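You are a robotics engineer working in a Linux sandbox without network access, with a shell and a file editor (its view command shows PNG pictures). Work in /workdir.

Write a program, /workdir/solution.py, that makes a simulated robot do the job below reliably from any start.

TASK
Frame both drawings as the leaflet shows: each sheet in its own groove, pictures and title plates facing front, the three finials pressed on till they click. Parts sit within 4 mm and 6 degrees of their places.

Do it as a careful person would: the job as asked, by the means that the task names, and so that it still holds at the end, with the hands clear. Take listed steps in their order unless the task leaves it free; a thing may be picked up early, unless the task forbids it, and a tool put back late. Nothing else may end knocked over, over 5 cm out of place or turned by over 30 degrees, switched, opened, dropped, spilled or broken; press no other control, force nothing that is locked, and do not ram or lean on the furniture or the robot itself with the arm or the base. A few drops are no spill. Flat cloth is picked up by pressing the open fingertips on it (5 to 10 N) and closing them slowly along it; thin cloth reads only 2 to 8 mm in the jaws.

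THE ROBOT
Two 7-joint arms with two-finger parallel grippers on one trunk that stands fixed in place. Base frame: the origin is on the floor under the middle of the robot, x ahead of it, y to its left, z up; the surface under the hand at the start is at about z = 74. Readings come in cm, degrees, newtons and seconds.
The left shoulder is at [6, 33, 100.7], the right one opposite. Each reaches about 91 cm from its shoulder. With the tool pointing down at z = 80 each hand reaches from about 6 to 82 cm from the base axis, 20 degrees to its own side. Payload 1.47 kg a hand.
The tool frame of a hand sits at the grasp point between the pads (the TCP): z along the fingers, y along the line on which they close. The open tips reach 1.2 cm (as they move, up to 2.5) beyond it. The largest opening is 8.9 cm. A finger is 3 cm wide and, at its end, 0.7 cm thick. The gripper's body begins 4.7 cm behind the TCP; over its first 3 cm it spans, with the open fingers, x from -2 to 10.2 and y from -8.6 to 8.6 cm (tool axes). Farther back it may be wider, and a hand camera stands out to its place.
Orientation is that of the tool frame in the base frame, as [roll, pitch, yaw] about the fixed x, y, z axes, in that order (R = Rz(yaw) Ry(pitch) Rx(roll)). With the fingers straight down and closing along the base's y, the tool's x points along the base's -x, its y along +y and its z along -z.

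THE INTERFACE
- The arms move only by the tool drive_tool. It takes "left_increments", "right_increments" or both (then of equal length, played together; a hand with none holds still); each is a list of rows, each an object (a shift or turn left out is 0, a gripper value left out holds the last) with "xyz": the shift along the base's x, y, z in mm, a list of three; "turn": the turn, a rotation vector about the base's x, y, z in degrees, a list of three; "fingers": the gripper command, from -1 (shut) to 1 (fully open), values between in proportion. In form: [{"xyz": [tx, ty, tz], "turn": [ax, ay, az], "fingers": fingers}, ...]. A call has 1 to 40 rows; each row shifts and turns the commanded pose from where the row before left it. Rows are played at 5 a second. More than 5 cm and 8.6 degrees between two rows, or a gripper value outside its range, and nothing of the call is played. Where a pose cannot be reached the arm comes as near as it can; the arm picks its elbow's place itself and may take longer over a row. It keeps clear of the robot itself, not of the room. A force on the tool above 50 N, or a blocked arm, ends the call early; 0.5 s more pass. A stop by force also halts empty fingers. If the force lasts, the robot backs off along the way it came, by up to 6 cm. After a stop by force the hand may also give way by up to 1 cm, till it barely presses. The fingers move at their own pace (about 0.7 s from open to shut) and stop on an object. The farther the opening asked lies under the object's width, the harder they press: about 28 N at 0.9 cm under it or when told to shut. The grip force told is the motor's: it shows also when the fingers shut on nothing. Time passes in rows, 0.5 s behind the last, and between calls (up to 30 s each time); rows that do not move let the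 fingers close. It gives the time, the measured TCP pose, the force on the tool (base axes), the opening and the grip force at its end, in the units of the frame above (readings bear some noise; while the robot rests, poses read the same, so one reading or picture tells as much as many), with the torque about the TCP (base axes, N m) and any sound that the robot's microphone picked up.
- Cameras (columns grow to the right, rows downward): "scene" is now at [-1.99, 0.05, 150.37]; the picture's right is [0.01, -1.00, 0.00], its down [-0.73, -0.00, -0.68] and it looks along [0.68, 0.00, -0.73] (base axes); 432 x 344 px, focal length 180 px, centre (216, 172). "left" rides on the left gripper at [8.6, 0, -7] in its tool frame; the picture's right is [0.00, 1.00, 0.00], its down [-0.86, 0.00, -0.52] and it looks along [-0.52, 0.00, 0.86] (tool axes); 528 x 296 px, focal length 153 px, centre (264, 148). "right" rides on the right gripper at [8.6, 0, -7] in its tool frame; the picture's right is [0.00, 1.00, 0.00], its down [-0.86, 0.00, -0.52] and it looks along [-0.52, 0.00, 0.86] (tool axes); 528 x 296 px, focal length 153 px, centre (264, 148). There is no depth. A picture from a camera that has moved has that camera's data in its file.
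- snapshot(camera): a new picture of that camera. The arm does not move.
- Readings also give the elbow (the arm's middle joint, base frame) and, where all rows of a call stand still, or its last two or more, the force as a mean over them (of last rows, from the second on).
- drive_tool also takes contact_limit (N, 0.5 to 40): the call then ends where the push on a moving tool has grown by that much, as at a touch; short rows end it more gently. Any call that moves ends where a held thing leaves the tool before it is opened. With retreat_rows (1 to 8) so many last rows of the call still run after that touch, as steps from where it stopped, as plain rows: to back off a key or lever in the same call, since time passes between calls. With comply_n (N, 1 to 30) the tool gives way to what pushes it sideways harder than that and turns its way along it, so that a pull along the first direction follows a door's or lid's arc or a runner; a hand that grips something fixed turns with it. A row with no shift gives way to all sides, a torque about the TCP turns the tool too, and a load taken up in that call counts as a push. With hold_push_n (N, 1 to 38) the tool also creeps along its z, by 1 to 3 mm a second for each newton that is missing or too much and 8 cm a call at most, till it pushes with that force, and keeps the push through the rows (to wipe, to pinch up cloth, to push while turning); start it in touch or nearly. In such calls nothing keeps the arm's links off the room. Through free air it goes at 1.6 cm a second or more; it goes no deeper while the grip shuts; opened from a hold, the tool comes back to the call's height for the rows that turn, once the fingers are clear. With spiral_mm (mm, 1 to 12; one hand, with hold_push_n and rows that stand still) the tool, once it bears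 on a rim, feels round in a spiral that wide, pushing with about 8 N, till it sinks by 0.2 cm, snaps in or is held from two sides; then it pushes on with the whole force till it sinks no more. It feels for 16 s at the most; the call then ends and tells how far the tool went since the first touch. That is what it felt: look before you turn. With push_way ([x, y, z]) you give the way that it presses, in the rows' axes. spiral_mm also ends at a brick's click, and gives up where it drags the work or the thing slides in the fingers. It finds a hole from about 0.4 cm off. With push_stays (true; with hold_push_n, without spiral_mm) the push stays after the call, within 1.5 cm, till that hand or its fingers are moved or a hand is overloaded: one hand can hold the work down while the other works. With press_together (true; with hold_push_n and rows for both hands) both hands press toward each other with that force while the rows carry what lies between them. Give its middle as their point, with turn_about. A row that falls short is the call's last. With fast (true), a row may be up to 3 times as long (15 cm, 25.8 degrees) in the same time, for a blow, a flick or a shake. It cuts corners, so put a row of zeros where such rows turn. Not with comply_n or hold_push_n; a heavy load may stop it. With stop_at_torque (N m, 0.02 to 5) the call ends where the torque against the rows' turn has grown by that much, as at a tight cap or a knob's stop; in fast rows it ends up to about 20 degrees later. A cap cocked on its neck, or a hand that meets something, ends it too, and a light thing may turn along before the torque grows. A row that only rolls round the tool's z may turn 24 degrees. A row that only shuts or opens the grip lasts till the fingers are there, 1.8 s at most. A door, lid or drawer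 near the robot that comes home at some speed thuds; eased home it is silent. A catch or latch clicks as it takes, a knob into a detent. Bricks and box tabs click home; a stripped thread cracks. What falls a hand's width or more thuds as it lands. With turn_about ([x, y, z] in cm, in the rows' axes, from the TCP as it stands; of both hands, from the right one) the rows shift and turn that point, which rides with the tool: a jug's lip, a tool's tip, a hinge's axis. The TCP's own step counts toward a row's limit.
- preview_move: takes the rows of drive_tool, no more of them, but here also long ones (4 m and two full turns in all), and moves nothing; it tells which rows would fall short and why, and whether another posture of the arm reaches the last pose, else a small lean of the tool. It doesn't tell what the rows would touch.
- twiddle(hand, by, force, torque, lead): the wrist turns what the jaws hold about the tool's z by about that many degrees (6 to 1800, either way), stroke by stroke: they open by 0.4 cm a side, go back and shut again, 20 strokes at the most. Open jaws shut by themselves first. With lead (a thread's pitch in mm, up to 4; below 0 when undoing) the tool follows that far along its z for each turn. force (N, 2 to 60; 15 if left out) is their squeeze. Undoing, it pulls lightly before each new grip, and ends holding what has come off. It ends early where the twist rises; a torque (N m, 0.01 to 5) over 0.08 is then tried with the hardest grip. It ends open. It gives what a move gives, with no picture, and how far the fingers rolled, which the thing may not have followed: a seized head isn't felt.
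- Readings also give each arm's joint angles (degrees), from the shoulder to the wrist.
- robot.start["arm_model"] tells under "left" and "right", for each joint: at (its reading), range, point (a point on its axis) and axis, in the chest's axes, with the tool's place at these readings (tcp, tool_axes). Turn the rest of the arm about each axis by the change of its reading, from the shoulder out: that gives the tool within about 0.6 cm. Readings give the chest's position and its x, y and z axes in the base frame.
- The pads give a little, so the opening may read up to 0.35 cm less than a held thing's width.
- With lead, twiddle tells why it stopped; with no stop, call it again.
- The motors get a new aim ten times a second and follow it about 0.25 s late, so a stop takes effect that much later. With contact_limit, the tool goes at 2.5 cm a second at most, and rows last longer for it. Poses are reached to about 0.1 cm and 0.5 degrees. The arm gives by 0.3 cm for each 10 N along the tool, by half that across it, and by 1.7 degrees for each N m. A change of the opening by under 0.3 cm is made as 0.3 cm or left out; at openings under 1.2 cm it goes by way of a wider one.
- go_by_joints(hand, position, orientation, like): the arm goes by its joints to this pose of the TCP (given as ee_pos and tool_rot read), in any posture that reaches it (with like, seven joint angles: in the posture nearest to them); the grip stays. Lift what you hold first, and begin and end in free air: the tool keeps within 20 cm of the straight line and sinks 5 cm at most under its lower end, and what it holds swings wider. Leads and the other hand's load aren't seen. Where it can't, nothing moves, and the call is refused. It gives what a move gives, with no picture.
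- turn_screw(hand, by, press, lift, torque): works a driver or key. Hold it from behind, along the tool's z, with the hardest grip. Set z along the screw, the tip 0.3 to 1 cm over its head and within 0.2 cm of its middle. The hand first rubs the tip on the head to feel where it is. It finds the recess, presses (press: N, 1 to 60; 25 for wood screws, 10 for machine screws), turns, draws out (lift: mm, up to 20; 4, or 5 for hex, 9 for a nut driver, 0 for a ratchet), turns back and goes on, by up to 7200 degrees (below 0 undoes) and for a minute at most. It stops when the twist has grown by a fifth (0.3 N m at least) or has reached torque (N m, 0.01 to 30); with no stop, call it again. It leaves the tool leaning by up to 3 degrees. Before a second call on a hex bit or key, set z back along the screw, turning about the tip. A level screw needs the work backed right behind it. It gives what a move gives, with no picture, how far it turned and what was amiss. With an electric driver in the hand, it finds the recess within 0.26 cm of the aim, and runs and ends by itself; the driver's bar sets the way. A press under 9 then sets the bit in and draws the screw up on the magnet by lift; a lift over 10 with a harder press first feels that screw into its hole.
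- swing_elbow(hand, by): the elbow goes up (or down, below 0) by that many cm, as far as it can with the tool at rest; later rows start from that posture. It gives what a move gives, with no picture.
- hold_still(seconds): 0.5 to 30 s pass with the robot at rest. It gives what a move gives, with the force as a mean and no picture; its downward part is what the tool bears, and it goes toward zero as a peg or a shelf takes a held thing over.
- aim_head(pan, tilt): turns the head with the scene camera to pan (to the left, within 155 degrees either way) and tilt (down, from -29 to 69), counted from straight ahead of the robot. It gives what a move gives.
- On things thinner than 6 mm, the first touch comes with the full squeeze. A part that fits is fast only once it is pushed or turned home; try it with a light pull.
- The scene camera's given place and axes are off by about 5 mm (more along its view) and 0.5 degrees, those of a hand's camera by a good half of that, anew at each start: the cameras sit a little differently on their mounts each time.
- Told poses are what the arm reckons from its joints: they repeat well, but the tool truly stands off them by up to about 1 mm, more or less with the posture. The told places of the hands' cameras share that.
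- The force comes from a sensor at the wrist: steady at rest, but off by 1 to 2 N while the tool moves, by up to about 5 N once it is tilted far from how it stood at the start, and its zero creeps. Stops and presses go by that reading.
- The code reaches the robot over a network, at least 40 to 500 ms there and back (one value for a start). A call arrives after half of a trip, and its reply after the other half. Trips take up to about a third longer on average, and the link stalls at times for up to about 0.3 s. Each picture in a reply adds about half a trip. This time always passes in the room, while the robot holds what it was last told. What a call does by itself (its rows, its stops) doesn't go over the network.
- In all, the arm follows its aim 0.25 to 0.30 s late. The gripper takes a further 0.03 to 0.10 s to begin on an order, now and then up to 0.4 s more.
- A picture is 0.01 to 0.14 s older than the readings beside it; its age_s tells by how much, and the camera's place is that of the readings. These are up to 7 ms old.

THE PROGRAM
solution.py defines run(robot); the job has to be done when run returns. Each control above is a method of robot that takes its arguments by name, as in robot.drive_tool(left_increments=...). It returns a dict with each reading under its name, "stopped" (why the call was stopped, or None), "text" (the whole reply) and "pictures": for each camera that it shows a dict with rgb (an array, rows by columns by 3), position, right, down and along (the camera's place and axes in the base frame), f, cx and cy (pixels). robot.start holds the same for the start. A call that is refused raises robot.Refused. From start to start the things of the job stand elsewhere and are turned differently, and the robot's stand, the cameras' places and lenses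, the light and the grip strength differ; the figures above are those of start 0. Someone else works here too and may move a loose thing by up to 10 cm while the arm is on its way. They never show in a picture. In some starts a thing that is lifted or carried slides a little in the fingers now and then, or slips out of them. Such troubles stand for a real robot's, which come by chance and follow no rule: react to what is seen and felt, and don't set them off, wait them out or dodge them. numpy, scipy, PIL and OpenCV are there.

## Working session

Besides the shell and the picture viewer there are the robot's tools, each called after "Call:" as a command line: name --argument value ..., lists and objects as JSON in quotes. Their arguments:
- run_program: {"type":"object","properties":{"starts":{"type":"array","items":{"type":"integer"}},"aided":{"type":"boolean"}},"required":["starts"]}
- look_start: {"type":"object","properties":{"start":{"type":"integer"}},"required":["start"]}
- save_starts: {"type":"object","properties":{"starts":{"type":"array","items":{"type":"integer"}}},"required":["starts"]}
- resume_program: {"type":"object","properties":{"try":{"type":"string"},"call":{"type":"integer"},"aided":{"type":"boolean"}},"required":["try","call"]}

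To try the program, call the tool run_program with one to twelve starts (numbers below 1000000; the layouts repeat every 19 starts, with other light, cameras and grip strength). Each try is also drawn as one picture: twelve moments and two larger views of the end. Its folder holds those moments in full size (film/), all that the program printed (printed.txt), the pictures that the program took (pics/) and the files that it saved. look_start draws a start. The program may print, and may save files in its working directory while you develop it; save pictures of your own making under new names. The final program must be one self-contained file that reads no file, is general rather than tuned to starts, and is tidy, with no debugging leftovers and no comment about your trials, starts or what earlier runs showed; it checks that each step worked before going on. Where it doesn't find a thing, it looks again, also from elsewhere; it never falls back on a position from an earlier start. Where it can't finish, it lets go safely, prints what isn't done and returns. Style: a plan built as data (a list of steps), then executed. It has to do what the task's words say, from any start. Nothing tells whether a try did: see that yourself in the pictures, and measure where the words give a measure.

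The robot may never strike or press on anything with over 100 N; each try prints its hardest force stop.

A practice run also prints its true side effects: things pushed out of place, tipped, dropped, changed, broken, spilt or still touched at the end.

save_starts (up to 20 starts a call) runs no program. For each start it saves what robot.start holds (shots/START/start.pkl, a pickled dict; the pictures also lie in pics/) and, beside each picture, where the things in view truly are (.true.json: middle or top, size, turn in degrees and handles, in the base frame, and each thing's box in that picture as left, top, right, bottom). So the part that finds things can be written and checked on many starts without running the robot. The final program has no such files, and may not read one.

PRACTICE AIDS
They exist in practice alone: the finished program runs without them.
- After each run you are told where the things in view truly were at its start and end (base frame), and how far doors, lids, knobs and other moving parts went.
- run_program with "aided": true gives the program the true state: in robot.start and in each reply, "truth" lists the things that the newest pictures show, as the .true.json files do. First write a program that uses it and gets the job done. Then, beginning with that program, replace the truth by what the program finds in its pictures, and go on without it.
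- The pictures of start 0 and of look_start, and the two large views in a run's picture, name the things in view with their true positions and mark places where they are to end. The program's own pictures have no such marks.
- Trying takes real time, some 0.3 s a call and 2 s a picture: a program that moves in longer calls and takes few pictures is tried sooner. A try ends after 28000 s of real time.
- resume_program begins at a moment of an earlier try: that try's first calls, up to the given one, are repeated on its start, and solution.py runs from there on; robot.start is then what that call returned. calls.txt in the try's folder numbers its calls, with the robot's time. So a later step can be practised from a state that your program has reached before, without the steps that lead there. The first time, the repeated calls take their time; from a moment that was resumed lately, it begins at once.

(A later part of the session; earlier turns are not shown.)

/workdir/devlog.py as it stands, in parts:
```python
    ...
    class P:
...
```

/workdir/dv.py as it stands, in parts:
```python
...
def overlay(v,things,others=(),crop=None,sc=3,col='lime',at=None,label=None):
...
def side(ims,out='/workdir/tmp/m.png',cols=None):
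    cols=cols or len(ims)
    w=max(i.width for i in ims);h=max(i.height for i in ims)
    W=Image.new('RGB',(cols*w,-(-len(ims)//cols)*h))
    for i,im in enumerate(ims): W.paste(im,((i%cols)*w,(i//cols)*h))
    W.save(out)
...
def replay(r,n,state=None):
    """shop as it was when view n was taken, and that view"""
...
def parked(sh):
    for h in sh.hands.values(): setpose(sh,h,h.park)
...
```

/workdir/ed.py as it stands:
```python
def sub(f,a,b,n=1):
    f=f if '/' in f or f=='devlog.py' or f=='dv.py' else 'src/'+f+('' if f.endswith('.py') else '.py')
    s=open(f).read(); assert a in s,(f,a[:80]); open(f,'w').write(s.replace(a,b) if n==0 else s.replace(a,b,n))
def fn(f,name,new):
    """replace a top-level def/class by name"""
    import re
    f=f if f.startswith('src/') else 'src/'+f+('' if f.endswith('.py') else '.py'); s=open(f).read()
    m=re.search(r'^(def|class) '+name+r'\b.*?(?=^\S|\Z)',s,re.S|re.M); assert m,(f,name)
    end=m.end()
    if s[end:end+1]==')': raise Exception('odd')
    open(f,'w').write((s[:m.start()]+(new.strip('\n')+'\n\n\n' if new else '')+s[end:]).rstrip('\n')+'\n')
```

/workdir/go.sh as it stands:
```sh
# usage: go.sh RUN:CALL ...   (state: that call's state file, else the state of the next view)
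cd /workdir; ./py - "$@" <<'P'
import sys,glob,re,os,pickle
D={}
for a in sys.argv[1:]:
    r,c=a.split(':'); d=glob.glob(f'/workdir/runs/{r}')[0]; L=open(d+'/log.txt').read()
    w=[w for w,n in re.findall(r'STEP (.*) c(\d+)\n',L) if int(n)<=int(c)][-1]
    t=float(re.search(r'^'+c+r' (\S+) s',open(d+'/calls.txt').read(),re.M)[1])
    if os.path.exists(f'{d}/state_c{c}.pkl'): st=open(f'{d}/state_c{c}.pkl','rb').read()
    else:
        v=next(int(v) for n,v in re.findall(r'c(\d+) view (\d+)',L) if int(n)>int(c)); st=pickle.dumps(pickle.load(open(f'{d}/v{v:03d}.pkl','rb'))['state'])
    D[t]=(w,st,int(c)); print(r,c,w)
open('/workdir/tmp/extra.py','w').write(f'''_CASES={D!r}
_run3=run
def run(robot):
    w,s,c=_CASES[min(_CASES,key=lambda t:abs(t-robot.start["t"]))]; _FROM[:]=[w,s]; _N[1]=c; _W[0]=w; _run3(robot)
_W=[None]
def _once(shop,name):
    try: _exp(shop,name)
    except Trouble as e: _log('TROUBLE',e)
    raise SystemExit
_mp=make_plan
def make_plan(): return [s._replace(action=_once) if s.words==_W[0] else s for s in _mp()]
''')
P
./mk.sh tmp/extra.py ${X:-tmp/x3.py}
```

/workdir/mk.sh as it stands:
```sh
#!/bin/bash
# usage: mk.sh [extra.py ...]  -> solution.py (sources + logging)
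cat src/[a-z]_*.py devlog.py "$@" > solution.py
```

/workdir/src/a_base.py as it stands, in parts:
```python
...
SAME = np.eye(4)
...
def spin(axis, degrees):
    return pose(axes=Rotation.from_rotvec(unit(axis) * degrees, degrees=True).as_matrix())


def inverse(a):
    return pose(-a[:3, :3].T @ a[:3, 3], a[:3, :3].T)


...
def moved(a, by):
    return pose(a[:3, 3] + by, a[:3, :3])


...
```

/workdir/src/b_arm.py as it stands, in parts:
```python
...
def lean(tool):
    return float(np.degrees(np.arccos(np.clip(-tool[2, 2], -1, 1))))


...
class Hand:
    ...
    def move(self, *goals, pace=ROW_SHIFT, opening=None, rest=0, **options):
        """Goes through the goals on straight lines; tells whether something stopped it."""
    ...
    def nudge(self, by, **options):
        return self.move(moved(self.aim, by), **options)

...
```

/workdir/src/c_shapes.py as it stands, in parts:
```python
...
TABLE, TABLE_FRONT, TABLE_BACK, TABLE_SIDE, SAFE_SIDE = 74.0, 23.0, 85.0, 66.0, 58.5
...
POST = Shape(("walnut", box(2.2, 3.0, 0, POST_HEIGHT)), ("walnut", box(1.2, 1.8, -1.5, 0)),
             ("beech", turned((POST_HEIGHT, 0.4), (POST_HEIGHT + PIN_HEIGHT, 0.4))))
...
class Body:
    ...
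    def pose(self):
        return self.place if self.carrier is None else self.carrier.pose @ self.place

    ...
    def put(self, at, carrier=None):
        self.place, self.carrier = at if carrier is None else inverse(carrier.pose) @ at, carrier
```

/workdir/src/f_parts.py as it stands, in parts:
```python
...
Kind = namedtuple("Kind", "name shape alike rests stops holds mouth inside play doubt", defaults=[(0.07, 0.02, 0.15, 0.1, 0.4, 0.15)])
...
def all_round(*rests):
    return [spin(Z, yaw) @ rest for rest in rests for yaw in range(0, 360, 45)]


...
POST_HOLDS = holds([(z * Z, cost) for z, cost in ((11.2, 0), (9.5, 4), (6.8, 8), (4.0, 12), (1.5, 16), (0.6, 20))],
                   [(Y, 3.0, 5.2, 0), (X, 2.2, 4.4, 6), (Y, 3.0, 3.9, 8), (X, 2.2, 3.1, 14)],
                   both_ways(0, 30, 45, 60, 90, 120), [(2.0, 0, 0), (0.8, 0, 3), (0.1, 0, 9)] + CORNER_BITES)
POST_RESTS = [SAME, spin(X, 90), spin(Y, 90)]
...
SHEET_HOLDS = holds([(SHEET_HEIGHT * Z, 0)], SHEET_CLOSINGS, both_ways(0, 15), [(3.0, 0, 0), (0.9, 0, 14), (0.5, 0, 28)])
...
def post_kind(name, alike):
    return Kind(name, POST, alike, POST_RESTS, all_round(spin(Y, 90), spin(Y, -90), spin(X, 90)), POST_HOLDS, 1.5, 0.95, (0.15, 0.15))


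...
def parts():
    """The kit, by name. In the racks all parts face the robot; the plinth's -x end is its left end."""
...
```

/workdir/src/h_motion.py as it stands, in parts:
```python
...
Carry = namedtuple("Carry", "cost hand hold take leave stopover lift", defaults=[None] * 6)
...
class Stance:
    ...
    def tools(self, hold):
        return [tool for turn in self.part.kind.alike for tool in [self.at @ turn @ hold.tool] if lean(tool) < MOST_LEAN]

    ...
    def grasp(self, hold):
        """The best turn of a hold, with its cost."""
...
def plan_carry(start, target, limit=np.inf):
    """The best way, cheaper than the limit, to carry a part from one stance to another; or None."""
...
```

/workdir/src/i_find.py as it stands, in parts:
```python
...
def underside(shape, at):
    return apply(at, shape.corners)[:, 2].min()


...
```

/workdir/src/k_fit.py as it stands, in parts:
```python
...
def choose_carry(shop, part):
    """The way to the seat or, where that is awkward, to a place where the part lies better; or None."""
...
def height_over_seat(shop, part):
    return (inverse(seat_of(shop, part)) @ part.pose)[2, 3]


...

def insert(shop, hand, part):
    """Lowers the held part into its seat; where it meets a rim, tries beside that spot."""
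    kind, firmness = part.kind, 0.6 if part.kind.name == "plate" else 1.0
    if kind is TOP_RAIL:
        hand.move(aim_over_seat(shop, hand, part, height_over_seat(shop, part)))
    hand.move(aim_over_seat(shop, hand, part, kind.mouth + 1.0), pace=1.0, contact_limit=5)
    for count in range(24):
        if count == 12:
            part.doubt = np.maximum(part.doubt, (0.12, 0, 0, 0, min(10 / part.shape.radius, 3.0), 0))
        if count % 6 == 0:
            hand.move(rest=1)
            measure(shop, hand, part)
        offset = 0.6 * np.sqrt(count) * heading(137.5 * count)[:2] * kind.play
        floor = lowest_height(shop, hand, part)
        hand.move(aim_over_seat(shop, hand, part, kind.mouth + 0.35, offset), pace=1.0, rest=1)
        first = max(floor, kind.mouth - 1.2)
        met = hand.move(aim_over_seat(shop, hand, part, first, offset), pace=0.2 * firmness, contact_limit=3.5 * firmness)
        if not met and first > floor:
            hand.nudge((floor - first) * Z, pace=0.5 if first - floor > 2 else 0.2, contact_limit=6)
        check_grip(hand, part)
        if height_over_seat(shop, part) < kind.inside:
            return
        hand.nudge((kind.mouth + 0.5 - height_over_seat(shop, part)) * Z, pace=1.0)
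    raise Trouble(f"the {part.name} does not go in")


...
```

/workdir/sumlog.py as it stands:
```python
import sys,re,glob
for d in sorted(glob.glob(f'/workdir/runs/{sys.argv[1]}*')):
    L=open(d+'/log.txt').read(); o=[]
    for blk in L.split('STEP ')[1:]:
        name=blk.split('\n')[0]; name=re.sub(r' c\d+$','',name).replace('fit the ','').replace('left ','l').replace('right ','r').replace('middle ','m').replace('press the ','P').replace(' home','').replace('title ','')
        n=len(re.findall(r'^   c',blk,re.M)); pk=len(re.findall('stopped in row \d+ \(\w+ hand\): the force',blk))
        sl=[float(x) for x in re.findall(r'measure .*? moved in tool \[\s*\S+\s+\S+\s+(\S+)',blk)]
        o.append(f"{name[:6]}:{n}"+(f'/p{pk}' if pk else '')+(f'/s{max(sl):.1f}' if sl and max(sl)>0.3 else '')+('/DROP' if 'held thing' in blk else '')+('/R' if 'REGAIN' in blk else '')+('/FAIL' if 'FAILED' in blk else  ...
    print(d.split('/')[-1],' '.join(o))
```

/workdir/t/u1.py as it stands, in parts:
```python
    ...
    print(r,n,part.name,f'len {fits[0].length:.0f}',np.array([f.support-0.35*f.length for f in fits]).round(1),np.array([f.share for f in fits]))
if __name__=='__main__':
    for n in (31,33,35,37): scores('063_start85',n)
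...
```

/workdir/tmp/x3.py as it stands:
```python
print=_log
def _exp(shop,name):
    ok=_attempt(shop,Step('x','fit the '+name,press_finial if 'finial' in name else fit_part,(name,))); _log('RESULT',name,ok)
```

```bash
cd /workdir; ./py - <<'E'
from ed import *
sub('f_parts','''    return Kind(name, POST, alike, POST_RESTS, all_round(spin(Y, 90), spin(Y, -90), spin(X, 90)), POST_HOLDS, 1.5, 0.95, (0.15, 0.15))''',
'''    stops = all_round(SAME, spin(Y, 90), spin(Y, -90), spin(X, 90))
    return Kind(name, POST, alike, POST_RESTS, stops, POST_HOLDS, 1.5, 0.95, (0.15, 0.15))''')
sub('k_fit','''def insert(shop, hand, part):''','''def caught(shop, hand, free):
    """Whether the held part is fast from two sides: then it is in its seat, and has slid further in the fingers than it seemed."""
    start, pushes = hand.aim, []
    for way in np.outer((1, -1), shop.plinth.pose[:3, 1]):
        hand.move(moved(start, 0.4 * way), pace=0.2, rest=1)
        pushes.append((free - hand.force) @ way)
    hand.move(start)
    return min(pushes) > 1.0


def insert(shop, hand, part):''')
sub('k_fit','''    kind, firmness = part.kind, 0.6 if part.kind.name == "plate" else 1.0
''','''    kind, firmness, free = part.kind, 0.6 if part.kind.name == "plate" else 1.0, hand.force
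''')
sub('k_fit','''        hand.nudge((kind.mouth + 0.5 - height_over_seat(shop, part)) * Z, pace=1.0)
''','''        stop = hand.aim
        hand.nudge((kind.mouth + 0.5 - height_over_seat(shop, part)) * Z, pace=1.0)
        if count % 6 == 2 and kind.holds is not SHEET_HOLDS and caught(shop, hand, free):
            hand.move(stop, pace=0.2, contact_limit=3)
            return
''')
E
cat t/cs.py | head -50; cat > t/u3.py <<'E'
from dv import *
import re,sys
from multiprocessing import Pool
def setup(run,name):
    L=open(f'runs/{run}/log.txt').read(); c=int(re.search(f'STEP fit the {name} c(\\d+)',L)[1])
    sh,v=replay(run,5,c); parked(sh); return sh,sh.parts[name]
def case(a):
    run,name,ri,yaw,spot=a; sh,p=setup(run,name); t0=time.process_time()
    at=spin(Z,yaw)@RESTS[p.kind.name.split()[-1]][ri]@pose(-p.shape.middle); at=moved(at,(*spot,TABLE-underside(p.shape,at))); p.put(at); out=[]
    for k in range(4):
        c=choose_carry(sh,p)
        if c is None: out.append('NONE'); break
        out.append(f'{c.hand.side[0]}{c.cost:.0f}/{c.hold.cost}:{lean(c.take):.0f}>{lean(c.leave):.0f}')
        if not c.stopover: break
        p.put(c.leave@inverse(c.take)@p.pose); out[-1]+=f'up{p.pose[2,:3].round().astype(int)}'
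    else: out.append('LOOP')
    return f'{name} rest {ri} yaw {yaw} {spot} '+' '.join(out)+f' [{time.process_time()-t0:.0f}s]'
RESTS={'post':[spin(Y,90),spin(Y,-90),spin(X,90),spin(X,-90)],'plate':[spin(X,90),spin(X,-90)],'finial':[spin(Y,85)],'rail':[SAME,spin(X,90)]}
if __name__=='__main__':
    name=sys.argv[1]; n=int(sys.argv[2]); spots=eval(sys.argv[3])
    with Pool() as P:
        for l in P.imap(case,[('063_start84',name,ri,yaw,s) for ri in range(n) for yaw in range(10,360,90) for s in spots]): print(l,flush=True)
E
nproc; time ./py t/u3.py "middle post" 3 "[(38,10)]"
```

```text
exec(open('/workdir/dv.py').read())
import re
def cases(run,pat='.'):
    out=[]
    for d in sorted(glob.glob(f'/workdir/runs/{run}*')):
        L=open(d+'/log.txt').read().split('\n')
        for i,l in enumerate(L):
            m=re.match(r'RELEASED (.*?) \d',l)
            if not m or not re.search(pat,m[1]): continue
            views=[];after=None;seen=False;ok=None;c=None
            for x in L[i+1:]:
                if x.startswith('STEP') and c is None: c=int(x.split()[-1][1:])
                v=re.match(r'   c\d+ view (\d+) (\w+)',x)
                if v and not seen and c is not None: views.append((int(v[1]),v[2]))
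                if v and seen and after is None: after=int(v[1])
                if x.startswith(' inspect') and 'True' in x: seen=True
                if x.startswith(('DONE','FAILED')) and ok is None: ok=x.startswith('DONE')
                if ok is not None and (after or not seen): break
            out.append(dict(run=d.split('/')[-1],name=m[1],views=views,after=after,ok=ok,call=c))
    return out
def scene_of(c):
    sh,_=replay(c['run'],c['after'] or c['views'][-1][0]); parked(sh); return sh,sh.parts[c['name']]
def tile(c,k=1,w=110,h=80,sc=1.45):
    sh,p=scene_of(c); n=c['views'][min(k,len(c['views'])-1)][0]; v=replay(c['run'],n)[1]
    mid=p.middle if p.known else p.last_seen[:3,3]*(1,1,0)+77*Z
    x,y=np.clip(v.project(mid)[0],(w,h),v.size-(w,h)).astype(int)
    return overlay(v,[p.placed] if p.known else [],[],(x-w,y-h,x+w,y+h),sc,label=f"{c['run'][-2:]} {c['name']} {'ok' if c['ok'] else 'FAIL'}")
def sheet_cases(pat='.'):
    for c in pickle.load(open('/workdir/tmp/sheetcases.pkl','rb')):
        tag=c['run'][-2:]+' '+c['name']
        if 'pose' in c and re.search(pat,tag):
            sh,_=replay(c['run'],c['views'][0][0]); parked(sh); p=sh.parts[c['name']]; p.put(c['pose']); yield tag,sh,p
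def plan_view(sh,p,label='',extra=(),S=6,R=21):
    im=Image.new('RGB',(2*R*S,2*R*S),'white'); D=ImageDraw.Draw(im); m=p.middle
    px=lambda P:[tuple(q) for q in np.c_[R*S-(P[:,1]-m[1])*S,R*S-(P[:,0]-m[0])*S]]
    def poly(shape,at,**k):
        for so in shape.solids:
            P=apply(at,so.corners); D.polygon(px(P[ConvexHull(P[:,:2],qhull_options='QJ').vertices]),**k)
    for b in sh.stands: poly(*b.placed,fill='wheat')
    for t in sh.cloth: poly(*t,fill='lightblue')
    for t in sh.things(p,*sh.stands): poly(*t,fill='brown')
    poly(*p.placed,outline='blue')
    for t in extra: poly(*t,outline='red')
    P=apply(p.pose,corners((-5.4,5.4),(0,),(0,13.5)))
    for q,z in zip(px(P),P[:,2]): D.text(q,f'{z-74:.1f}',fill='black')
    D.text((2,2),label,fill='red'); return im
2
middle post rest 0 yaw 10 (38, 10) l46/7:30>60up[0 0 1] l23/0:0>0 [174s]
middle post rest 0 yaw 100 (38, 10) l69/7:30>60up[0 0 1] l23/0:0>0 [211s]
middle post rest 0 yaw 190 (38, 10) l69/7:30>60up[0 0 1] l23/0:0>0 [233s]
middle post rest 0 yaw 280 (38, 10) l46/7:60>30up[0 0 1] l23/0:0>0 [224s]
Still running in the background as job /tmp/bash_jobs.1000/cb037350d616 (pid 14561).
```

```bash
cd /workdir; python3 sumlog.py 063 2>/dev/null | awk '{print $1,$(NF-3),$(NF-2),$(NF-1),$NF}'; for s in 87 88; do awk '/STEP fit the left title/{f=1} /DONE fit the left title/{f=0} f' runs/063_start$s/log.txt | grep -v ' n[12] \|anchor\|resembl\|best_way\|view' | cut -c1-150 | head -42; done
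```

```text
063_start83 lplate:34/p5 rplate:20/p1 take t:1
063_start84 lplate:17 rplate:21 take t:1
063_start85 rpost:28/p2 mpost:234/p48/DROP/R/FAIL mpost:363/p21/DROP/R/FAIL mpost:434/p25/DROP/R/FAIL
063_start86 lplate:36/p5 rplate:17/p1 take t:1
063_start87 lplate:137/p34/R rplate:22/p1 take t:1
063_start88 lplate:143/p27/R rplate:20 take t:1
063_start89 lplate:20/p1 rplate:87/p2/DROP/R take t:1
063_start90 lplate:31/p5 rplate:20 take t:1
063_start91 lplate:20 rplate:43/p8 take t:1
063_start92 lplate:19/p1 rplate:41/p2 take t:2
063_start93 lplate:17 rplate:21 take t:1
063_start94 lplate:20/p1 rplate:22/p2 take t:1
STEP fit the left title plate c464
 choose_carry right cost 56.8 hold 3 w 5.6 cam 176 lean 40 -> 178 40 False [9.4s]
   c466 t799.5 drive l n18 [33.81, 42.08, 110.07] F [-0.7, 0.8, 0.0] op 0.0  
   c468 t809.7 drive r n40 [54.44, 29.14, 86.71] F [-1.9, 0.6, 0.9] op 7.0  
 presence left title plate 0.80 [0.0s]
   c471 t813.2 drive r n3 [54.47, 29.06, 81.32] F [-2.0, 0.4, 0.2] op 7.0  
   c472 t815.2 drive r n6 [54.8, 29.09, 78.69] F [-2.0, 0.8, 0.3] op 7.0  
   c474 t818.4 drive r n3 [54.81, 29.1, 80.72] F [-2.0, 0.4, -0.2] op 5.6  
   c476 t822.6 drive r n14 [50.02, 8.96, 93.3] F [-1.7, 0.3, 0.2] op 5.6  
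 measure left title plate moved in tool [ 0.    0.03  0.02 -0.03 -0.1  -0.04] over seat [-0.03 -0.32 14.24 -0.31  0.08]  [0.5s]
   c478 t829.5 drive r n13 [50.24, 8.95, 81.07] F [-1.8, 0.8, -0.4] op 5.6  
 measure left title plate moved in tool [-0.03  0.02 -0.07 -0.01  0.27 -0.  ] over seat [ 0.07 -0.32  2.12 -0.09  0.04]  [0.4s]
   c482 t834.3 drive r n11 [50.51, 9.01, 80.03] F [-1.6, 0.4, 0.1] op 5.6 stopped in row 4 (right hand): the force on t 
   c485 t838.4 drive r n10 [50.63, 9.01, 80.1] F [-2.2, 0.9, 0.4] op 5.6 stopped in row 4 (right hand): the force on t 
   c488 t842.6 drive r n11 [50.49, 8.98, 79.98] F [-2.5, 0.7, 0.2] op 5.6 stopped in row 5 (right hand): the force on t 
   c491 t846.7 drive r n9 [50.68, 8.94, 80.1] F [-1.7, 0.8, 0.6] op 5.6 stopped in row 4 (right hand): the force on t 
   c494 t850.7 drive r n10 [50.56, 9.1, 80.06] F [-2.2, 0.0, 0.5] op 5.6 stopped in row 4 (right hand): the force on t 
   c497 t855.0 drive r n10 [50.46, 8.87, 79.87] F [-2.0, 0.8, 0.0] op 5.6 stopped in row 6 (right hand): the force on t 
 measure left title plate moved in tool [-0.   -0.04 -0.    0.06  0.01  0.1 ] over seat [ 0.18  0.04  1.53 -0.02 -0.19]  [0.5s]
   c502 t861.3 drive r n9 [50.63, 9.11, 80.08] F [-2.1, 0.3, 0.4] op 5.6 stopped in row 5 (right hand): the force on t 
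   c505 t865.5 drive r n10 [50.3, 9.06, 80.03] F [-1.7, 0.1, 0.8] op 5.6 stopped in row 5 (right hand): the force on t 
   c508 t870.0 drive r n10 [50.44, 8.83, 79.97] F [-1.8, 0.9, 0.5] op 5.6 stopped in row 6 (right hand): the force on t 
   c511 t874.3 drive r n10 [50.53, 9.28, 80.07] F [-2.1, 0.1, 0.6] op 5.6 stopped in row 5 (right hand): the force on t 
   c514 t878.5 drive r n10 [50.38, 8.87, 79.93] F [0.6, 1.6, -1.3] op 5.6 stopped in row 6 (right hand): the force on t 
   c517 t883.1 drive r n8 [50.64, 8.94, 80.09] F [-2.0, 0.7, 0.5] op 5.6 stopped in row 5 (right hand): the force on t 
 measure left title plate moved in tool [-0.06 -0.01 -0.    0.04  1.75  0.04] over seat [ 0.08  0.17  1.53 -1.81 -0.14]  [0.4s]
   c522 t889.2 drive r n9 [50.34, 9.27, 80.06] F [-1.8, 0.7, 0.5] op 5.6 stopped in row 5 (right hand): the force on t 
   c525 t893.4 drive r n10 [50.3, 8.81, 79.99] F [-1.4, 1.8, 0.3] op 5.6 stopped in row 5 (right hand): the force on t 
   c528 t897.7 drive r n10 [50.62, 9.21, 80.06] F [-1.9, 0.5, 0.4] op 5.6 stopped in row 5 (right hand): the force on t 
   c531 t901.9 drive r n9 [50.26, 9.05, 79.98] F [-1.2, 0.6, 0.3] op 5.6 stopped in row 5 (right hand): the force on t 
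   c534 t906.1 drive r n9 [50.5, 8.79, 80.04] F [-1.9, 1.0, 0.5] op 5.6 stopped in row 5 (right hand): the force on t 
   c537 t910.2 drive r n10 [50.43, 9.37, 80.04] F [-1.6, 0.1, 0.5] op 5.6 stopped in row 5 (right hand): the force on t 
 measure left title plate moved in tool [-0.02  0.01 -0.02 -0.02 -0.05 -0.01] over seat [-0.36  0.03  1.49  0.15  0.03]  [0.5s]
   c542 t916.5 drive r n9 [50.2, 8.79, 80.0] F [-1.4, 1.1, 0.5] op 5.6 stopped in row 5 (right hand): the force on t 
   c545 t920.8 drive r n9 [50.68, 9.08, 80.05] F [-1.7, 0.2, 0.5] op 5.6 stopped in row 5 (right hand): the force on t 
   c548 t924.9 drive r n10 [50.2, 9.22, 80.05] F [-1.7, 0.7, 0.4] op 5.6 stopped in row 5 (right hand): the force on t 
   c551 t929.3 drive r n9 [50.4, 8.68, 80.06] F [-2.1, 0.9, 0.5] op 5.6 stopped in row 5 (right hand): the force on t 
   c554 t933.4 drive r n9 [50.6, 9.36, 80.06] F [-1.8, 0.4, 0.8] op 5.6 stopped in row 5 (right hand): the force on t 
   c557 t937.5 drive r n9 [50.07, 8.89, 80.06] F [-2.0, 0.8, 0.6] op 5.6 stopped in row 5 (right hand): the force on t 
 !insert: the left title plate does not go in
 REGAIN
  PREVIEW c559 n19 right hand would fall short: row 17, 18 (row 17: the arm would meet the robot's body; short by 2.2 cm and 4.0 degrees; another post
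STEP fit the left title plate c421
 choose_carry right cost 31.3 hold 3 w 5.6 cam -179 lean 16 -> -178 16 False [6.6s]
   c423 t645.2 drive l n18 [33.79, 42.01, 110.04] F [0.3, -0.5, -0.3] op 0.0  
   c425 t655.8 drive r n40 [50.35, 23.64, 82.5] F [0.0, 0.2, -0.2] op 6.99  
 presence left title plate 0.83 [0.0s]
   c428 t659.3 drive r n3 [50.51, 23.51, 81.27] F [-0.1, -0.1, 0.0] op 6.99  
   c429 t661.3 drive r n6 [50.62, 23.89, 78.55] F [0.0, 0.1, -0.3] op 6.99  
   c431 t664.5 drive r n3 [50.64, 23.86, 80.55] F [-0.1, -0.1, -0.5] op 5.6  
   c433 t668.7 drive r n16 [47.43, 2.7, 84.22] F [0.0, 0.2, 0.3] op 5.6  
 measure left title plate moved in tool [-0.01 -0.05 -0.03  0.03 -0.1   0.13] over seat [ 0.3  -0.29  5.31  0.04 -0.1 ]  [0.3s]
   c435 t671.5 drive r n4 [47.77, 3.01, 81.0] F [-0.1, 0.5, 0.0] op 5.6  
 measure left title plate moved in tool [-0.   -0.02  0.01 -0.06 -0.16 -0.23] over seat [-0.26 -0.11  2.19  0.28 -0.08]  [0.3s]
   c439 t676.1 drive r n10 [47.89, 2.85, 79.87] F [0.1, 2.1, 1.1] op 5.6 stopped in row 6 (right hand): the force on t 
   c442 t679.9 drive r n11 [47.94, 2.86, 79.87] F [0.1, 0.4, 0.2] op 5.6 stopped in row 5 (right hand): the force on t 
   c445 t683.7 drive r n10 [47.82, 2.74, 79.93] F [0.2, 0.2, 0.5] op 5.6 stopped in row 5 (right hand): the force on t 
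   c448 t687.3 drive r n10 [47.98, 2.65, 79.93] F [-0.4, 0.1, 0.7] op 5.6 stopped in row 4 (right hand): the force on t 
   c451 t691.2 drive r n10 [47.92, 2.93, 79.82] F [-0.2, -0.1, -0.1] op 5.6 stopped in row 5 (right hand): the force on t 
   c454 t695.3 drive r n12 [47.76, 2.66, 79.91] F [-0.2, 0.0, 0.4] op 5.6 stopped in row 6 (right hand): the force on t 
 measure left title plate moved in tool [ 0.    0.01  0.02  0.13 -0.06  0.55] over seat [ 0.47 -0.03  1.43 -0.3   0.07]  [0.3s]
   c459 t701.0 drive r n11 [47.97, 3.1, 79.87] F [-0.4, 0.1, 0.0] op 5.6 stopped in row 6 (right hand): the force on t 
   c462 t705.1 drive r n10 [47.64, 3.21, 79.94] F [0.3, 0.3, 0.2] op 5.6 stopped in row 6 (right hand): the force on t 
   c465 t709.2 drive r n11 [47.91, 2.91, 79.83] F [0.2, 0.3, 0.0] op 5.6 stopped in row 6 (right hand): the force on t 
   c468 t713.1 drive r n11 [47.88, 3.33, 79.93] F [0.2, 0.0, 0.1] op 5.6 stopped in row 5 (right hand): the force on t 
   c471 t717.1 drive r n12 [47.68, 3.0, 79.91] F [0.1, -0.1, 0.1] op 5.6 stopped in row 6 (right hand): the force on t 
   c474 t721.0 drive r n11 [48.02, 3.02, 79.93] F [0.0, 0.0, 0.2] op 5.6 stopped in row 5 (right hand): the force on t 
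 measure left title plate moved in tool [-0.02 -0.01  0.   -0.06  3.63 -0.2 ] over seat [ 0.12  0.1   1.48 -3.78  0.08]  [0.4s]
   c479 t726.7 drive r n11 [47.62, 3.33, 79.89] F [-0.1, 0.0, 0.9] op 5.6 stopped in row 5 (right hand): the force on t 
   c482 t730.8 drive r n10 [47.79, 2.83, 79.82] F [-0.4, -0.1, 0.7] op 5.6 stopped in row 6 (right hand): the force on t 
   c485 t734.6 drive r n10 [47.96, 3.34, 79.88] F [-0.2, 0.1, 0.3] op 5.6 stopped in row 5 (right hand): the force on t 
   c488 t738.8 drive r n10 [47.58, 3.06, 79.76] F [-0.2, 0.0, 0.1] op 5.6 stopped in row 6 (right hand): the force on t 
   c491 t742.6 drive r n10 [48.01, 2.87, 79.87] F [-0.2, 0.0, 0.3] op 5.6 stopped in row 5 (right hand): the force on t 
   c494 t746.5 drive r n10 [47.82, 3.4, 79.84] F [0.2, 0.1, 0.5] op 5.6 stopped in row 5 (right hand): the force on t 
 measure left title plate moved in tool [ 0.03  0.03 -0.02 -0.11 -4.52 -0.39] over seat [-0.3   0.14  1.56  4.62  0.25]  [0.4s]
   c499 t752.0 drive r n11 [47.72, 2.92, 79.92] F [-0.2, 0.0, 0.3] op 5.6 stopped in row 5 (right hand): the force on t 
   c502 t755.9 drive r n11 [48.2, 3.1, 79.93] F [0.1, -0.1, 0.1] op 5.6 stopped in row 5 (right hand): the force on t 
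   c505 t759.8 drive r n11 [47.65, 3.31, 79.92] F [0.1, 0.1, 0.6] op 5.6 stopped in row 5 (right hand): the force on t 
   c508 t763.7 drive r n11 [47.95, 2.72, 79.92] F [0.5, -0.1, 0.2] op 5.6 stopped in row 5 (right hand): the force on t 
   c511 t767.5 drive r n11 [48.09, 3.37, 79.91] F [0.0, -0.2, 0.3] op 5.6 stopped in row 5 (right hand): the force on t 
   c514 t771.3 drive r n11 [47.57, 3.06, 79.91] F [0.0, 0.0, 0.2] op 5.6 stopped in row 4 (right hand): the force on t 
 !insert: the left title plate does not go in
 REGAIN
  PREVIEW c516 n16 right hand would fall short: row 14, 15 (row 14: the arm would meet the robot's body; short by 1.7 cm and 3.0 degrees; another post
```

```bash
cd /workdir; for s in 87 88; do awk '/STEP fit the left title/{f=1} /DONE fit the left title/{f=0} f' runs/063_start$s/log.txt | grep 'view\|measure\|insert\|anchor\|seated\|choose' | sed 's/ \[[0-9.]*s\]//' | cut -c1-150 | awk '/view/{v=$3;next} {print v,$0}' | grep -v ' anchor left' | tail -n +1 | head -24; done; cat /tmp/bash_jobs.1000/cb037350d616/stdout | tail -9
```

```text
  choose_carry right cost 56.8 hold 3 w 5.6 cam 176 lean 40 -> 178 40 False
106  anchor plinth share 0.69 len 473 at [54.04  2.69 76.43] -92.0 
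106  measure left title plate moved in tool [ 0.    0.03  0.02 -0.03 -0.1  -0.04] over seat [-0.03 -0.32 14.24 -0.31  0.08] 
107  anchor plinth share 0.62 len 314 at [54.24  2.78 76.4 ] -92.2 
107  measure left title plate moved in tool [-0.03  0.02 -0.07 -0.01  0.27 -0.  ] over seat [ 0.07 -0.32  2.12 -0.09  0.04] 
108  anchor plinth share 0.60 len 311 at [54.08  2.74 76.46] -92.4 
108  measure left title plate moved in tool [-0.   -0.04 -0.    0.06  0.01  0.1 ] over seat [ 0.18  0.04  1.53 -0.02 -0.19] 
109  anchor plinth share 0.63 len 309 at [54.07  2.75 76.45] -92.4 
109  measure left title plate moved in tool [-0.06 -0.01 -0.    0.04  1.75  0.04] over seat [ 0.08  0.17  1.53 -1.81 -0.14] 
110  anchor plinth share 0.64 len 309 at [54.06  2.76 76.48] -92.5 
110  measure left title plate moved in tool [-0.02  0.01 -0.02 -0.02 -0.05 -0.01] over seat [-0.36  0.03  1.49  0.15  0.03] 
110  !insert: the left title plate does not go in
112  anchor plinth share 0.67 len 495 at [54.02  2.68 76.46] -92.0 
112  measure left title plate moved in tool [ 0.06  0.03  0.08 -0.11 -2.2  -0.16] over seat [-0.32  0.19 14.37  0.38 -0.3 ] 
113  anchor plinth share 0.62 len 314 at [54.12  2.76 76.46] -92.4 
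113  measure left title plate moved in tool [-0.02  0.03 -0.11  0.01  2.25  0.01] over seat [ 0.12 -0.27  2.11 -2.42  0.23] 
114  anchor plinth share 0.63 len 309 at [54.14  2.71 76.45] -92.2 
114  measure left title plate moved in tool [ 0.   -0.04 -0.03  0.05  0.28  0.1 ] over seat [ 0.1  -0.13  1.53 -0.21 -0.07] 
114  insert left title plate height 0.26
115  anchor plinth share 0.60 len 373 at [54.1   2.69 76.44] -92.3 
115  seated left title plate share 0.92 len 26 off [ 0.01 -0.09  0.16] 1.2
  choose_carry right cost 31.3 hold 3 w 5.6 cam -179 lean 16 -> -178 16 False
100  anchor plinth share 0.67 len 294 at [52.06 -3.03 76.46] -88.4 
100  measure left title plate moved in tool [-0.01 -0.05 -0.03  0.03 -0.1   0.13] over seat [ 0.3  -0.29  5.31  0.04 -0.1 ] 
101  anchor plinth share 0.64 len 272 at [52.23 -3.28 76.36] -88.3 
101  measure left title plate moved in tool [-0.   -0.02  0.01 -0.06 -0.16 -0.23] over seat [-0.26 -0.11  2.19  0.28 -0.08] 
102  anchor plinth share 0.64 len 286 at [52.19 -2.96 76.38] -88.2 
102  measure left title plate moved in tool [ 0.    0.01  0.02  0.13 -0.06  0.55] over seat [ 0.47 -0.03  1.43 -0.3   0.07] 
103  anchor plinth share 0.64 len 294 at [52.18 -2.92 76.33] -88.2 
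103  measure left title plate moved in tool [-0.02 -0.01  0.   -0.06  3.63 -0.2 ] over seat [ 0.12  0.1   1.48 -3.78  0.08] 
104  anchor plinth share 0.63 len 288 at [52.21 -2.92 76.36] -88.3 
104  measure left title plate moved in tool [ 0.03  0.03 -0.02 -0.11 -4.52 -0.39] over seat [-0.3   0.14  1.56  4.62  0.25] 
104  !insert: the left title plate does not go in
118  choose_carry right cost 16.3 hold 0 w 5.6 cam 81 lean 16 -> -178 16 False
120  anchor plinth share 0.69 len 296 at [52.09 -3.01 76.45] -88.4 
120  measure left title plate moved in tool [-0.04 -0.04 -0.02  0.04 -0.1   0.17] over seat [-0.1  -0.06  5.31 -0.36  0.13] 
121  anchor plinth share 0.69 len 272 at [52.2  -2.92 76.38] -88.2 
121  measure left title plate moved in tool [-0.01  0.   -0.01 -0.03 -0.03 -0.14] over seat [ 0.13 -0.07  2.07  0.19  0.02] 
121  insert left title plate height 0.42
122  anchor plinth share 0.61 len 333 at [52.26 -2.95 76.33] -88.3 
122  seated left title plate share 0.87 len 23 off [ 0.01 -0.14  0.04] 0.8
    for q,z in zip(px(P),P[:,2]): D.text(q,f'{z-74:.1f}',fill='black')
    D.text((2,2),label,fill='red'); return im
2
middle post rest 0 yaw 10 (38, 10) l46/7:30>60up[0 0 1] l23/0:0>0 [174s]
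middle post rest 0 yaw 100 (38, 10) l69/7:30>60up[0 0 1] l23/0:0>0 [211s]
middle post rest 0 yaw 190 (38, 10) l69/7:30>60up[0 0 1] l23/0:0>0 [233s]
middle post rest 0 yaw 280 (38, 10) l46/7:60>30up[0 0 1] l23/0:0>0 [224s]
middle post rest 1 yaw 10 (38, 10) l69/7:30>60up[0 0 1] l23/0:0>0 [241s]
middle post rest 1 yaw 100 (38, 10) l46/7:60>30up[0 0 1] l23/0:0>0 [227s]
```

```bash
cd /workdir; ./py - <<'E'
from dv import *
ims=[]
for r,n in (('063_start87',107),('063_start87',108),('063_start87',114),('063_start88',101),('063_start88',102),('063_start88',103)):
    sh,v=replay(r,n); s2,_=replay(r,n+1); p=sh.parts['left title plate']; sh.plinth.place=s2.plinth.place; p.place=s2.parts['left title plate'].place if s2.parts['left title plate'].held else p.place
    ims.append(overlay(v,[p.placed,sh.plinth.placed],crop=(184,110,344,230),sc=4,label=f'{r} {n}'))
side(ims,cols=3)
E
```

```text
(no output)
```

View /workdir/tmp/m.png

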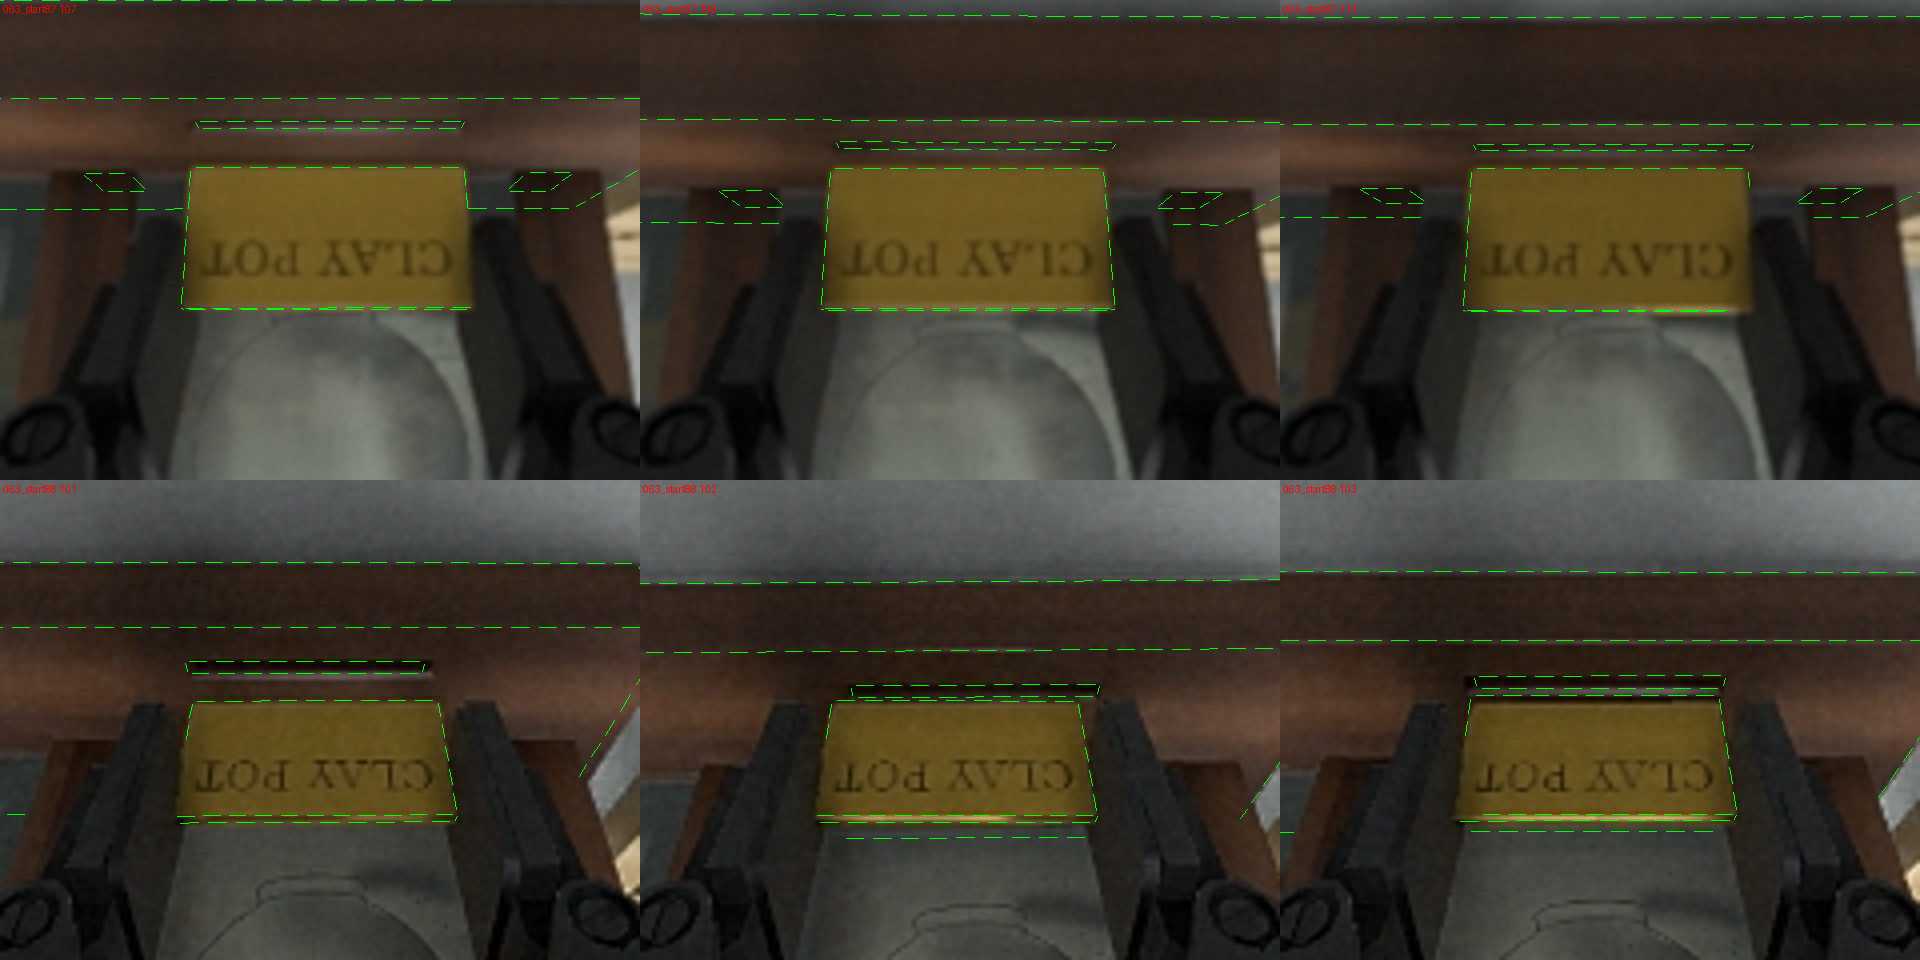

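```bash
cd /workdir; kill -- -$(cat /tmp/bash_jobs.1000/cb037350d616/pid) 2>/dev/null; cat py; ./py - <<'E'
from ed import *
fn('h_motion','plan_carry','''def plan_carry(start, target, limit=np.inf):
    """The best way, cheaper than the limit, to carry a part from one stance to another; or None."""
    best, (familiar, other) = None, sorted((start, target), key=lambda stance: -len(stance.grasps))
    for hold in start.part.kind.holds:
        if hold.cost < limit and other.tools(hold) and hold.cost + familiar.grasp(hold).cost < limit:
            cost = hold.cost + start.grasp(hold).cost + target.grasp(hold).cost
            if cost < limit:
                best, limit = Carry(cost, start.hand, hold, start.grasp(hold).tool, target.grasp(hold).tool), cost
    return best
''')
E
cat > t/u4.py <<'E'
import sys; sys.path.insert(0,'t')
from u3 import *
import cProfile,pstats
pr=cProfile.Profile(); pr.enable(); print(case(('063_start84','middle post',0,100,(38,10)))); pr.disable()
pstats.Stats(pr).sort_stats('cumtime').print_stats(22)
E
./py t/u4.py | cut -c1-150 | head -40
```

```text
#!/bin/bash
PYTHONPATH=/workdir:$PYTHONPATH OMP_NUM_THREADS=1 OPENBLAS_NUM_THREADS=1 exec python "$@"
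middle post rest 0 yaw 100 (38, 10) l69/7:30>60up[0 0 1] l23/0:0>0 [227s]
         223986302 function calls (223297494 primitive calls) in 227.936 seconds

   Ordered by: cumulative time
   List reduced from 383 to 22 due to restriction <22>

   ncalls  tottime  percall  cumtime  percall filename:lineno(function)
        1    0.000    0.000  227.961  227.961 /workdir/t/u3.py:7(case)
        2    0.001    0.001  227.937  113.968 all:1936(choose_carry)
       59    0.223    0.004  227.838    3.862 all:1328(plan_carry)
   111010    0.433    0.000  223.776    0.002 all:1309(grasp)
        1    0.005    0.005  190.295  190.295 all:1919(stopover)
453161/28487    0.153    0.000  176.896    0.006 {built-in method builtins.max}
    19392    0.048    0.000  176.870    0.009 all:1323(<genexpr>)
     9898    0.102    0.000  176.770    0.018 all:1248(discomfort)
    18044    0.327    0.000  176.400    0.010 all:1239(postures)
    14554    0.489    0.000  154.985    0.011 all:179(follow)
   107959   16.678    0.000  154.203    0.001 all:163(solve)
   671523   16.117    0.000   57.008    0.000 all:89(between)
   472152   24.900    0.000   48.568    0.000 all:153(forward)
728411/468955    0.328    0.000   42.849    0.000 {built-in method builtins.min}
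   264109   12.494    0.000   41.144    0.000 all:518(gap)
        2    0.002    0.001   37.640   18.820 all:1892(best_carry)
    94186    0.101    0.000   29.303    0.000 all:1300(gap)
   282558    0.294    0.000   29.105    0.000 all:1301(<genexpr>)
    18132    0.019    0.000   18.845    0.001 {built-in method builtins.next}
    29648    0.164    0.000   18.837    0.001 all:1316(<genexpr>)
```

```bash
cd /workdir; sed -i 's/with Pool() as P/with Pool(1) as P/' t/u3.py; (for a in "top rail:2" "right finial:1" "middle finial:1" "left title plate:2" "right title plate:2"; do ./py t/u3.py "${a%:*}" ${a#*:} "[(38,10),(44,-48),(66,-6)]"; done; ./py t/u3.py "right post" 4 "[(40,-14)]") > tmp/sweep.txt 2>&1 &
cd /workdir; grep -n 'c39[0-9] \|c40[0-6] ' runs/063_start85/log.txt | cut -c1-110 | tail -8; ./go.sh 063_start85:110 063_start85:405
```

```text
478:   c397 t661.2 drive l n24 [42.76, 32.09, 76.93] F [0.2, -0.2, 0.0] op 3.0 stopped in row 24 (left hand): 
479:   c398 t662.6 drive l n1 [42.76, 32.09, 76.93] F [0.0, -0.1, 0.1] op 5.2  
480:   c399 t663.8 drive l n3 [42.76, 32.09, 78.45] F [0.3, 0.1, 0.2] op 5.2  
481:   c400 t664.9 drive l n2 [42.77, 32.01, 82.38] F [0.3, -0.2, -0.2] op 5.2  
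482:   c402 t667.4 drive l n8 [42.78, 29.13, 85.78] F [0.0, -0.1, -0.1] op 8.88  
483:   c403 view 77 left
484:   c405 t671.6 drive l n15 [40.7, 36.93, 85.7] F [0.3, 0.1, -0.2] op 8.88  
485:   c406 view 78 left
063_start85 110 fit the middle post
063_start85 405 fit the middle post
```

Call:
resume_program --try "063_start85" --call 110

```text
start 85: the program ran to its end; ended at 226 s after 35 calls; force stops 0; side effects: none; picture: runs/064_start85/film.png
truly, at the start (base frame, cm): frame plinth middle [61.3, 0.5, 75.2], turned -178.0 degrees; end post middle [68.4, 24.0, 82.9], turned -92.0 degrees; middle post middle [68.2, 18.2, 82.9], turned -92.0 degrees; end post middle [61.6, -45.2, 82.5], turned -78.0 degrees; glazing pane middle [65.4, 34.1, 81.1], turned -92.0 degrees; window mount middle [60.7, 34.3, 81.2], turned -92.0 degrees; pot study middle [56.4, 34.5, 81.1], turned -92.0 degrees; backing board middle [69.9, 33.9, 81.1], turned -92.0 degrees; gold title plate middle [56.0, 24.5, 76.4], turned -92.0 degrees; glazing pane middle [65.5, -38.0, 81.1], turned -90.0 degrees; window mount middle [61.0, -37.9, 81.2], turned -90.0 degrees; leaf study middle [56.5, -38.0, 81.1], turned -90.0 degrees; backing board middle [70.0, -38.0, 81.1], turned -90.0 degrees; silver title plate middle [56.5, -28.0, 76.4], turned -90.0 degrees; top rail middle [67.0, -22.1, 77.2], turned 0.0 degrees; finial middle [61.6, 22.3, 76.7], turned -37.0 degrees
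truly, at the end (base frame, cm): frame plinth middle [54.0, -2.0, 75.2], turned -94.0 degrees; end post middle [56.2, 10.1, 83.5], turned -94.0 degrees; middle post middle [55.3, -2.1, 83.5], turned -94.0 degrees; end post middle [54.4, -14.2, 83.5], turned 86.0 degrees; glazing pane middle [65.4, 34.1, 81.1], turned -92.0 degrees; window mount middle [60.7, 34.3, 81.2], turned -92.0 degrees; pot study middle [56.4, 34.5, 81.1], turned -92.0 degrees; backing board middle [69.9, 33.9, 81.1], turned -92.0 degrees; gold title plate middle [56.0, 24.5, 76.4], turned -92.0 degrees; glazing pane middle [65.5, -38.0, 81.1], turned -90.0 degrees; window mount middle [60.7, -37.9, 81.1], turned -90.0 degrees; leaf study middle [56.5, -38.0, 81.1], turned -90.0 degrees; backing board middle [70.0, -38.0, 81.1], turned -90.0 degrees; silver title plate middle [56.5, -28.0, 76.4], turned -90.0 degrees; top rail middle [67.0, -22.1, 77.2], turned 0.0 degrees; finial middle [62.0, -28.0, 77.3], turned -90.0 degrees
```

```bash
cd /workdir; tail -26 runs/064_start85/log.txt | cut -c1-140; cat tmp/sweep.txt | cut -c1-140
```

```text
 anchor plinth share 0.80 len 77 at [53.82 -1.9  76.41] -94.0  [0.1s]
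   c128 view 5 scene
 measure middle post moved in tool [-0.03 -0.04 -0.   -0.02  0.12 -0.01] over seat [-0.05  0.02  2.55  0.05 -0.18]  [0.3s]
   c129 t204.6 drive l n2 [55.27, -2.04, 90.12] F [-0.3, -1.1, -0.1] op 3.0  
   c130 t206.4 drive l n8 [55.29, -2.02, 89.45] F [-0.2, -0.4, 1.0] op 3.0 stopped in row 6 (left hand): the force on th 
   c131 t207.3 drive l n1 [55.28, -2.02, 90.3] F [-0.1, -0.3, -0.4] op 3.0  
   c132 t208.3 drive l n2 [55.3, -1.89, 90.1] F [-0.3, -0.3, -0.4] op 3.0  
   c133 t210.2 drive l n8 [55.32, -1.92, 89.45] F [-0.1, -0.5, 0.2] op 3.0 stopped in row 6 (left hand): the force on th 
   c134 t211.1 drive l n1 [55.3, -1.93, 90.28] F [-0.6, -0.5, -0.4] op 3.0  
   c135 t212.2 drive l n2 [55.25, -1.96, 90.15] F [1.6, -1.0, 0.5] op 3.0  
   c136 t214.0 drive l n8 [55.23, -1.95, 89.47] F [1.5, -0.7, 0.5] op 3.0 stopped in row 6 (left hand): the force on th 
   c137 t214.8 drive l n1 [55.17, -1.96, 90.23] F [2.0, -0.2, -0.8] op 3.0  
   c138 t216.9 drive l n3 [55.55, -2.01, 90.27] F [-2.7, -0.2, -1.3] op 3.0  
   c139 t218.6 drive l n5 [55.07, -1.93, 90.41] F [2.8, -0.6, -1.3] op 3.0  
   c140 t219.4 drive l n1 [55.22, -1.92, 90.34] F [0.5, -0.2, -0.3] op 3.0  
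   c141 t221.7 drive l n4 [55.19, -1.92, 89.51] F [1.2, -0.5, -0.9] op 3.0  
 insert middle post height 1.25 [0.4s]
   c142 t222.8 drive l n1 [55.14, -1.96, 89.47] F [-0.4, -0.3, 0.1] op 5.24  
   c143 t224.0 drive l n3 [55.21, -1.96, 91.0] F [-0.2, 0.0, 0.5] op 5.24  
   c144 view 6 left
 anchor plinth share 0.79 len 148 at [53.8  -1.92 76.4 ] -94.1  [0.1s]
 presence middle post 0.75 [0.0s]
 seated middle post share 0.76 len 48 off [ 0.05  0.01 -0.07] 0.2
   c145 t225.6 drive l n2 [55.18, -1.98, 94.98] F [-0.5, -0.1, 0.0] op 5.24  
RESULT middle post True
calls 145 views 6 cpu 3
top rail rest 0 yaw 10 (38, 10) l26/12:0>0 [0s]
top rail rest 0 yaw 10 (44, -48) r21/12:0>0 [0s]
top rail rest 0 yaw 10 (66, -6) l23/12:0>0 [0s]
top rail rest 0 yaw 100 (38, 10) l28/12:0>0 [0s]
top rail rest 0 yaw 100 (44, -48) r18/12:0>0 [0s]
top rail rest 0 yaw 100 (66, -6) l21/12:0>0 [0s]
top rail rest 0 yaw 190 (38, 10) l26/12:0>0 [0s]
top rail rest 0 yaw 190 (44, -48) r21/12:0>0 [0s]
top rail rest 0 yaw 190 (66, -6) l23/12:0>0 [0s]
top rail rest 0 yaw 280 (38, 10) l28/12:0>0 [0s]
top rail rest 0 yaw 280 (44, -48) r18/12:0>0 [0s]
top rail rest 0 yaw 280 (66, -6) l21/12:0>0 [0s]
top rail rest 1 yaw 10 (38, 10) NONE [0s]
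top rail rest 1 yaw 10 (44, -48) NONE [0s]
top rail rest 1 yaw 10 (66, -6) NONE [0s]
top rail rest 1 yaw 100 (38, 10) NONE [0s]
top rail rest 1 yaw 100 (44, -48) NONE [0s]
top rail rest 1 yaw 100 (66, -6) NONE [0s]
top rail rest 1 yaw 190 (38, 10) NONE [0s]
top rail rest 1 yaw 190 (44, -48) NONE [0s]
top rail rest 1 yaw 190 (66, -6) NONE [0s]
top rail rest 1 yaw 280 (38, 10) NONE [0s]
top rail rest 1 yaw 280 (44, -48) NONE [0s]
top rail rest 1 yaw 280 (66, -6) NONE [0s]
```

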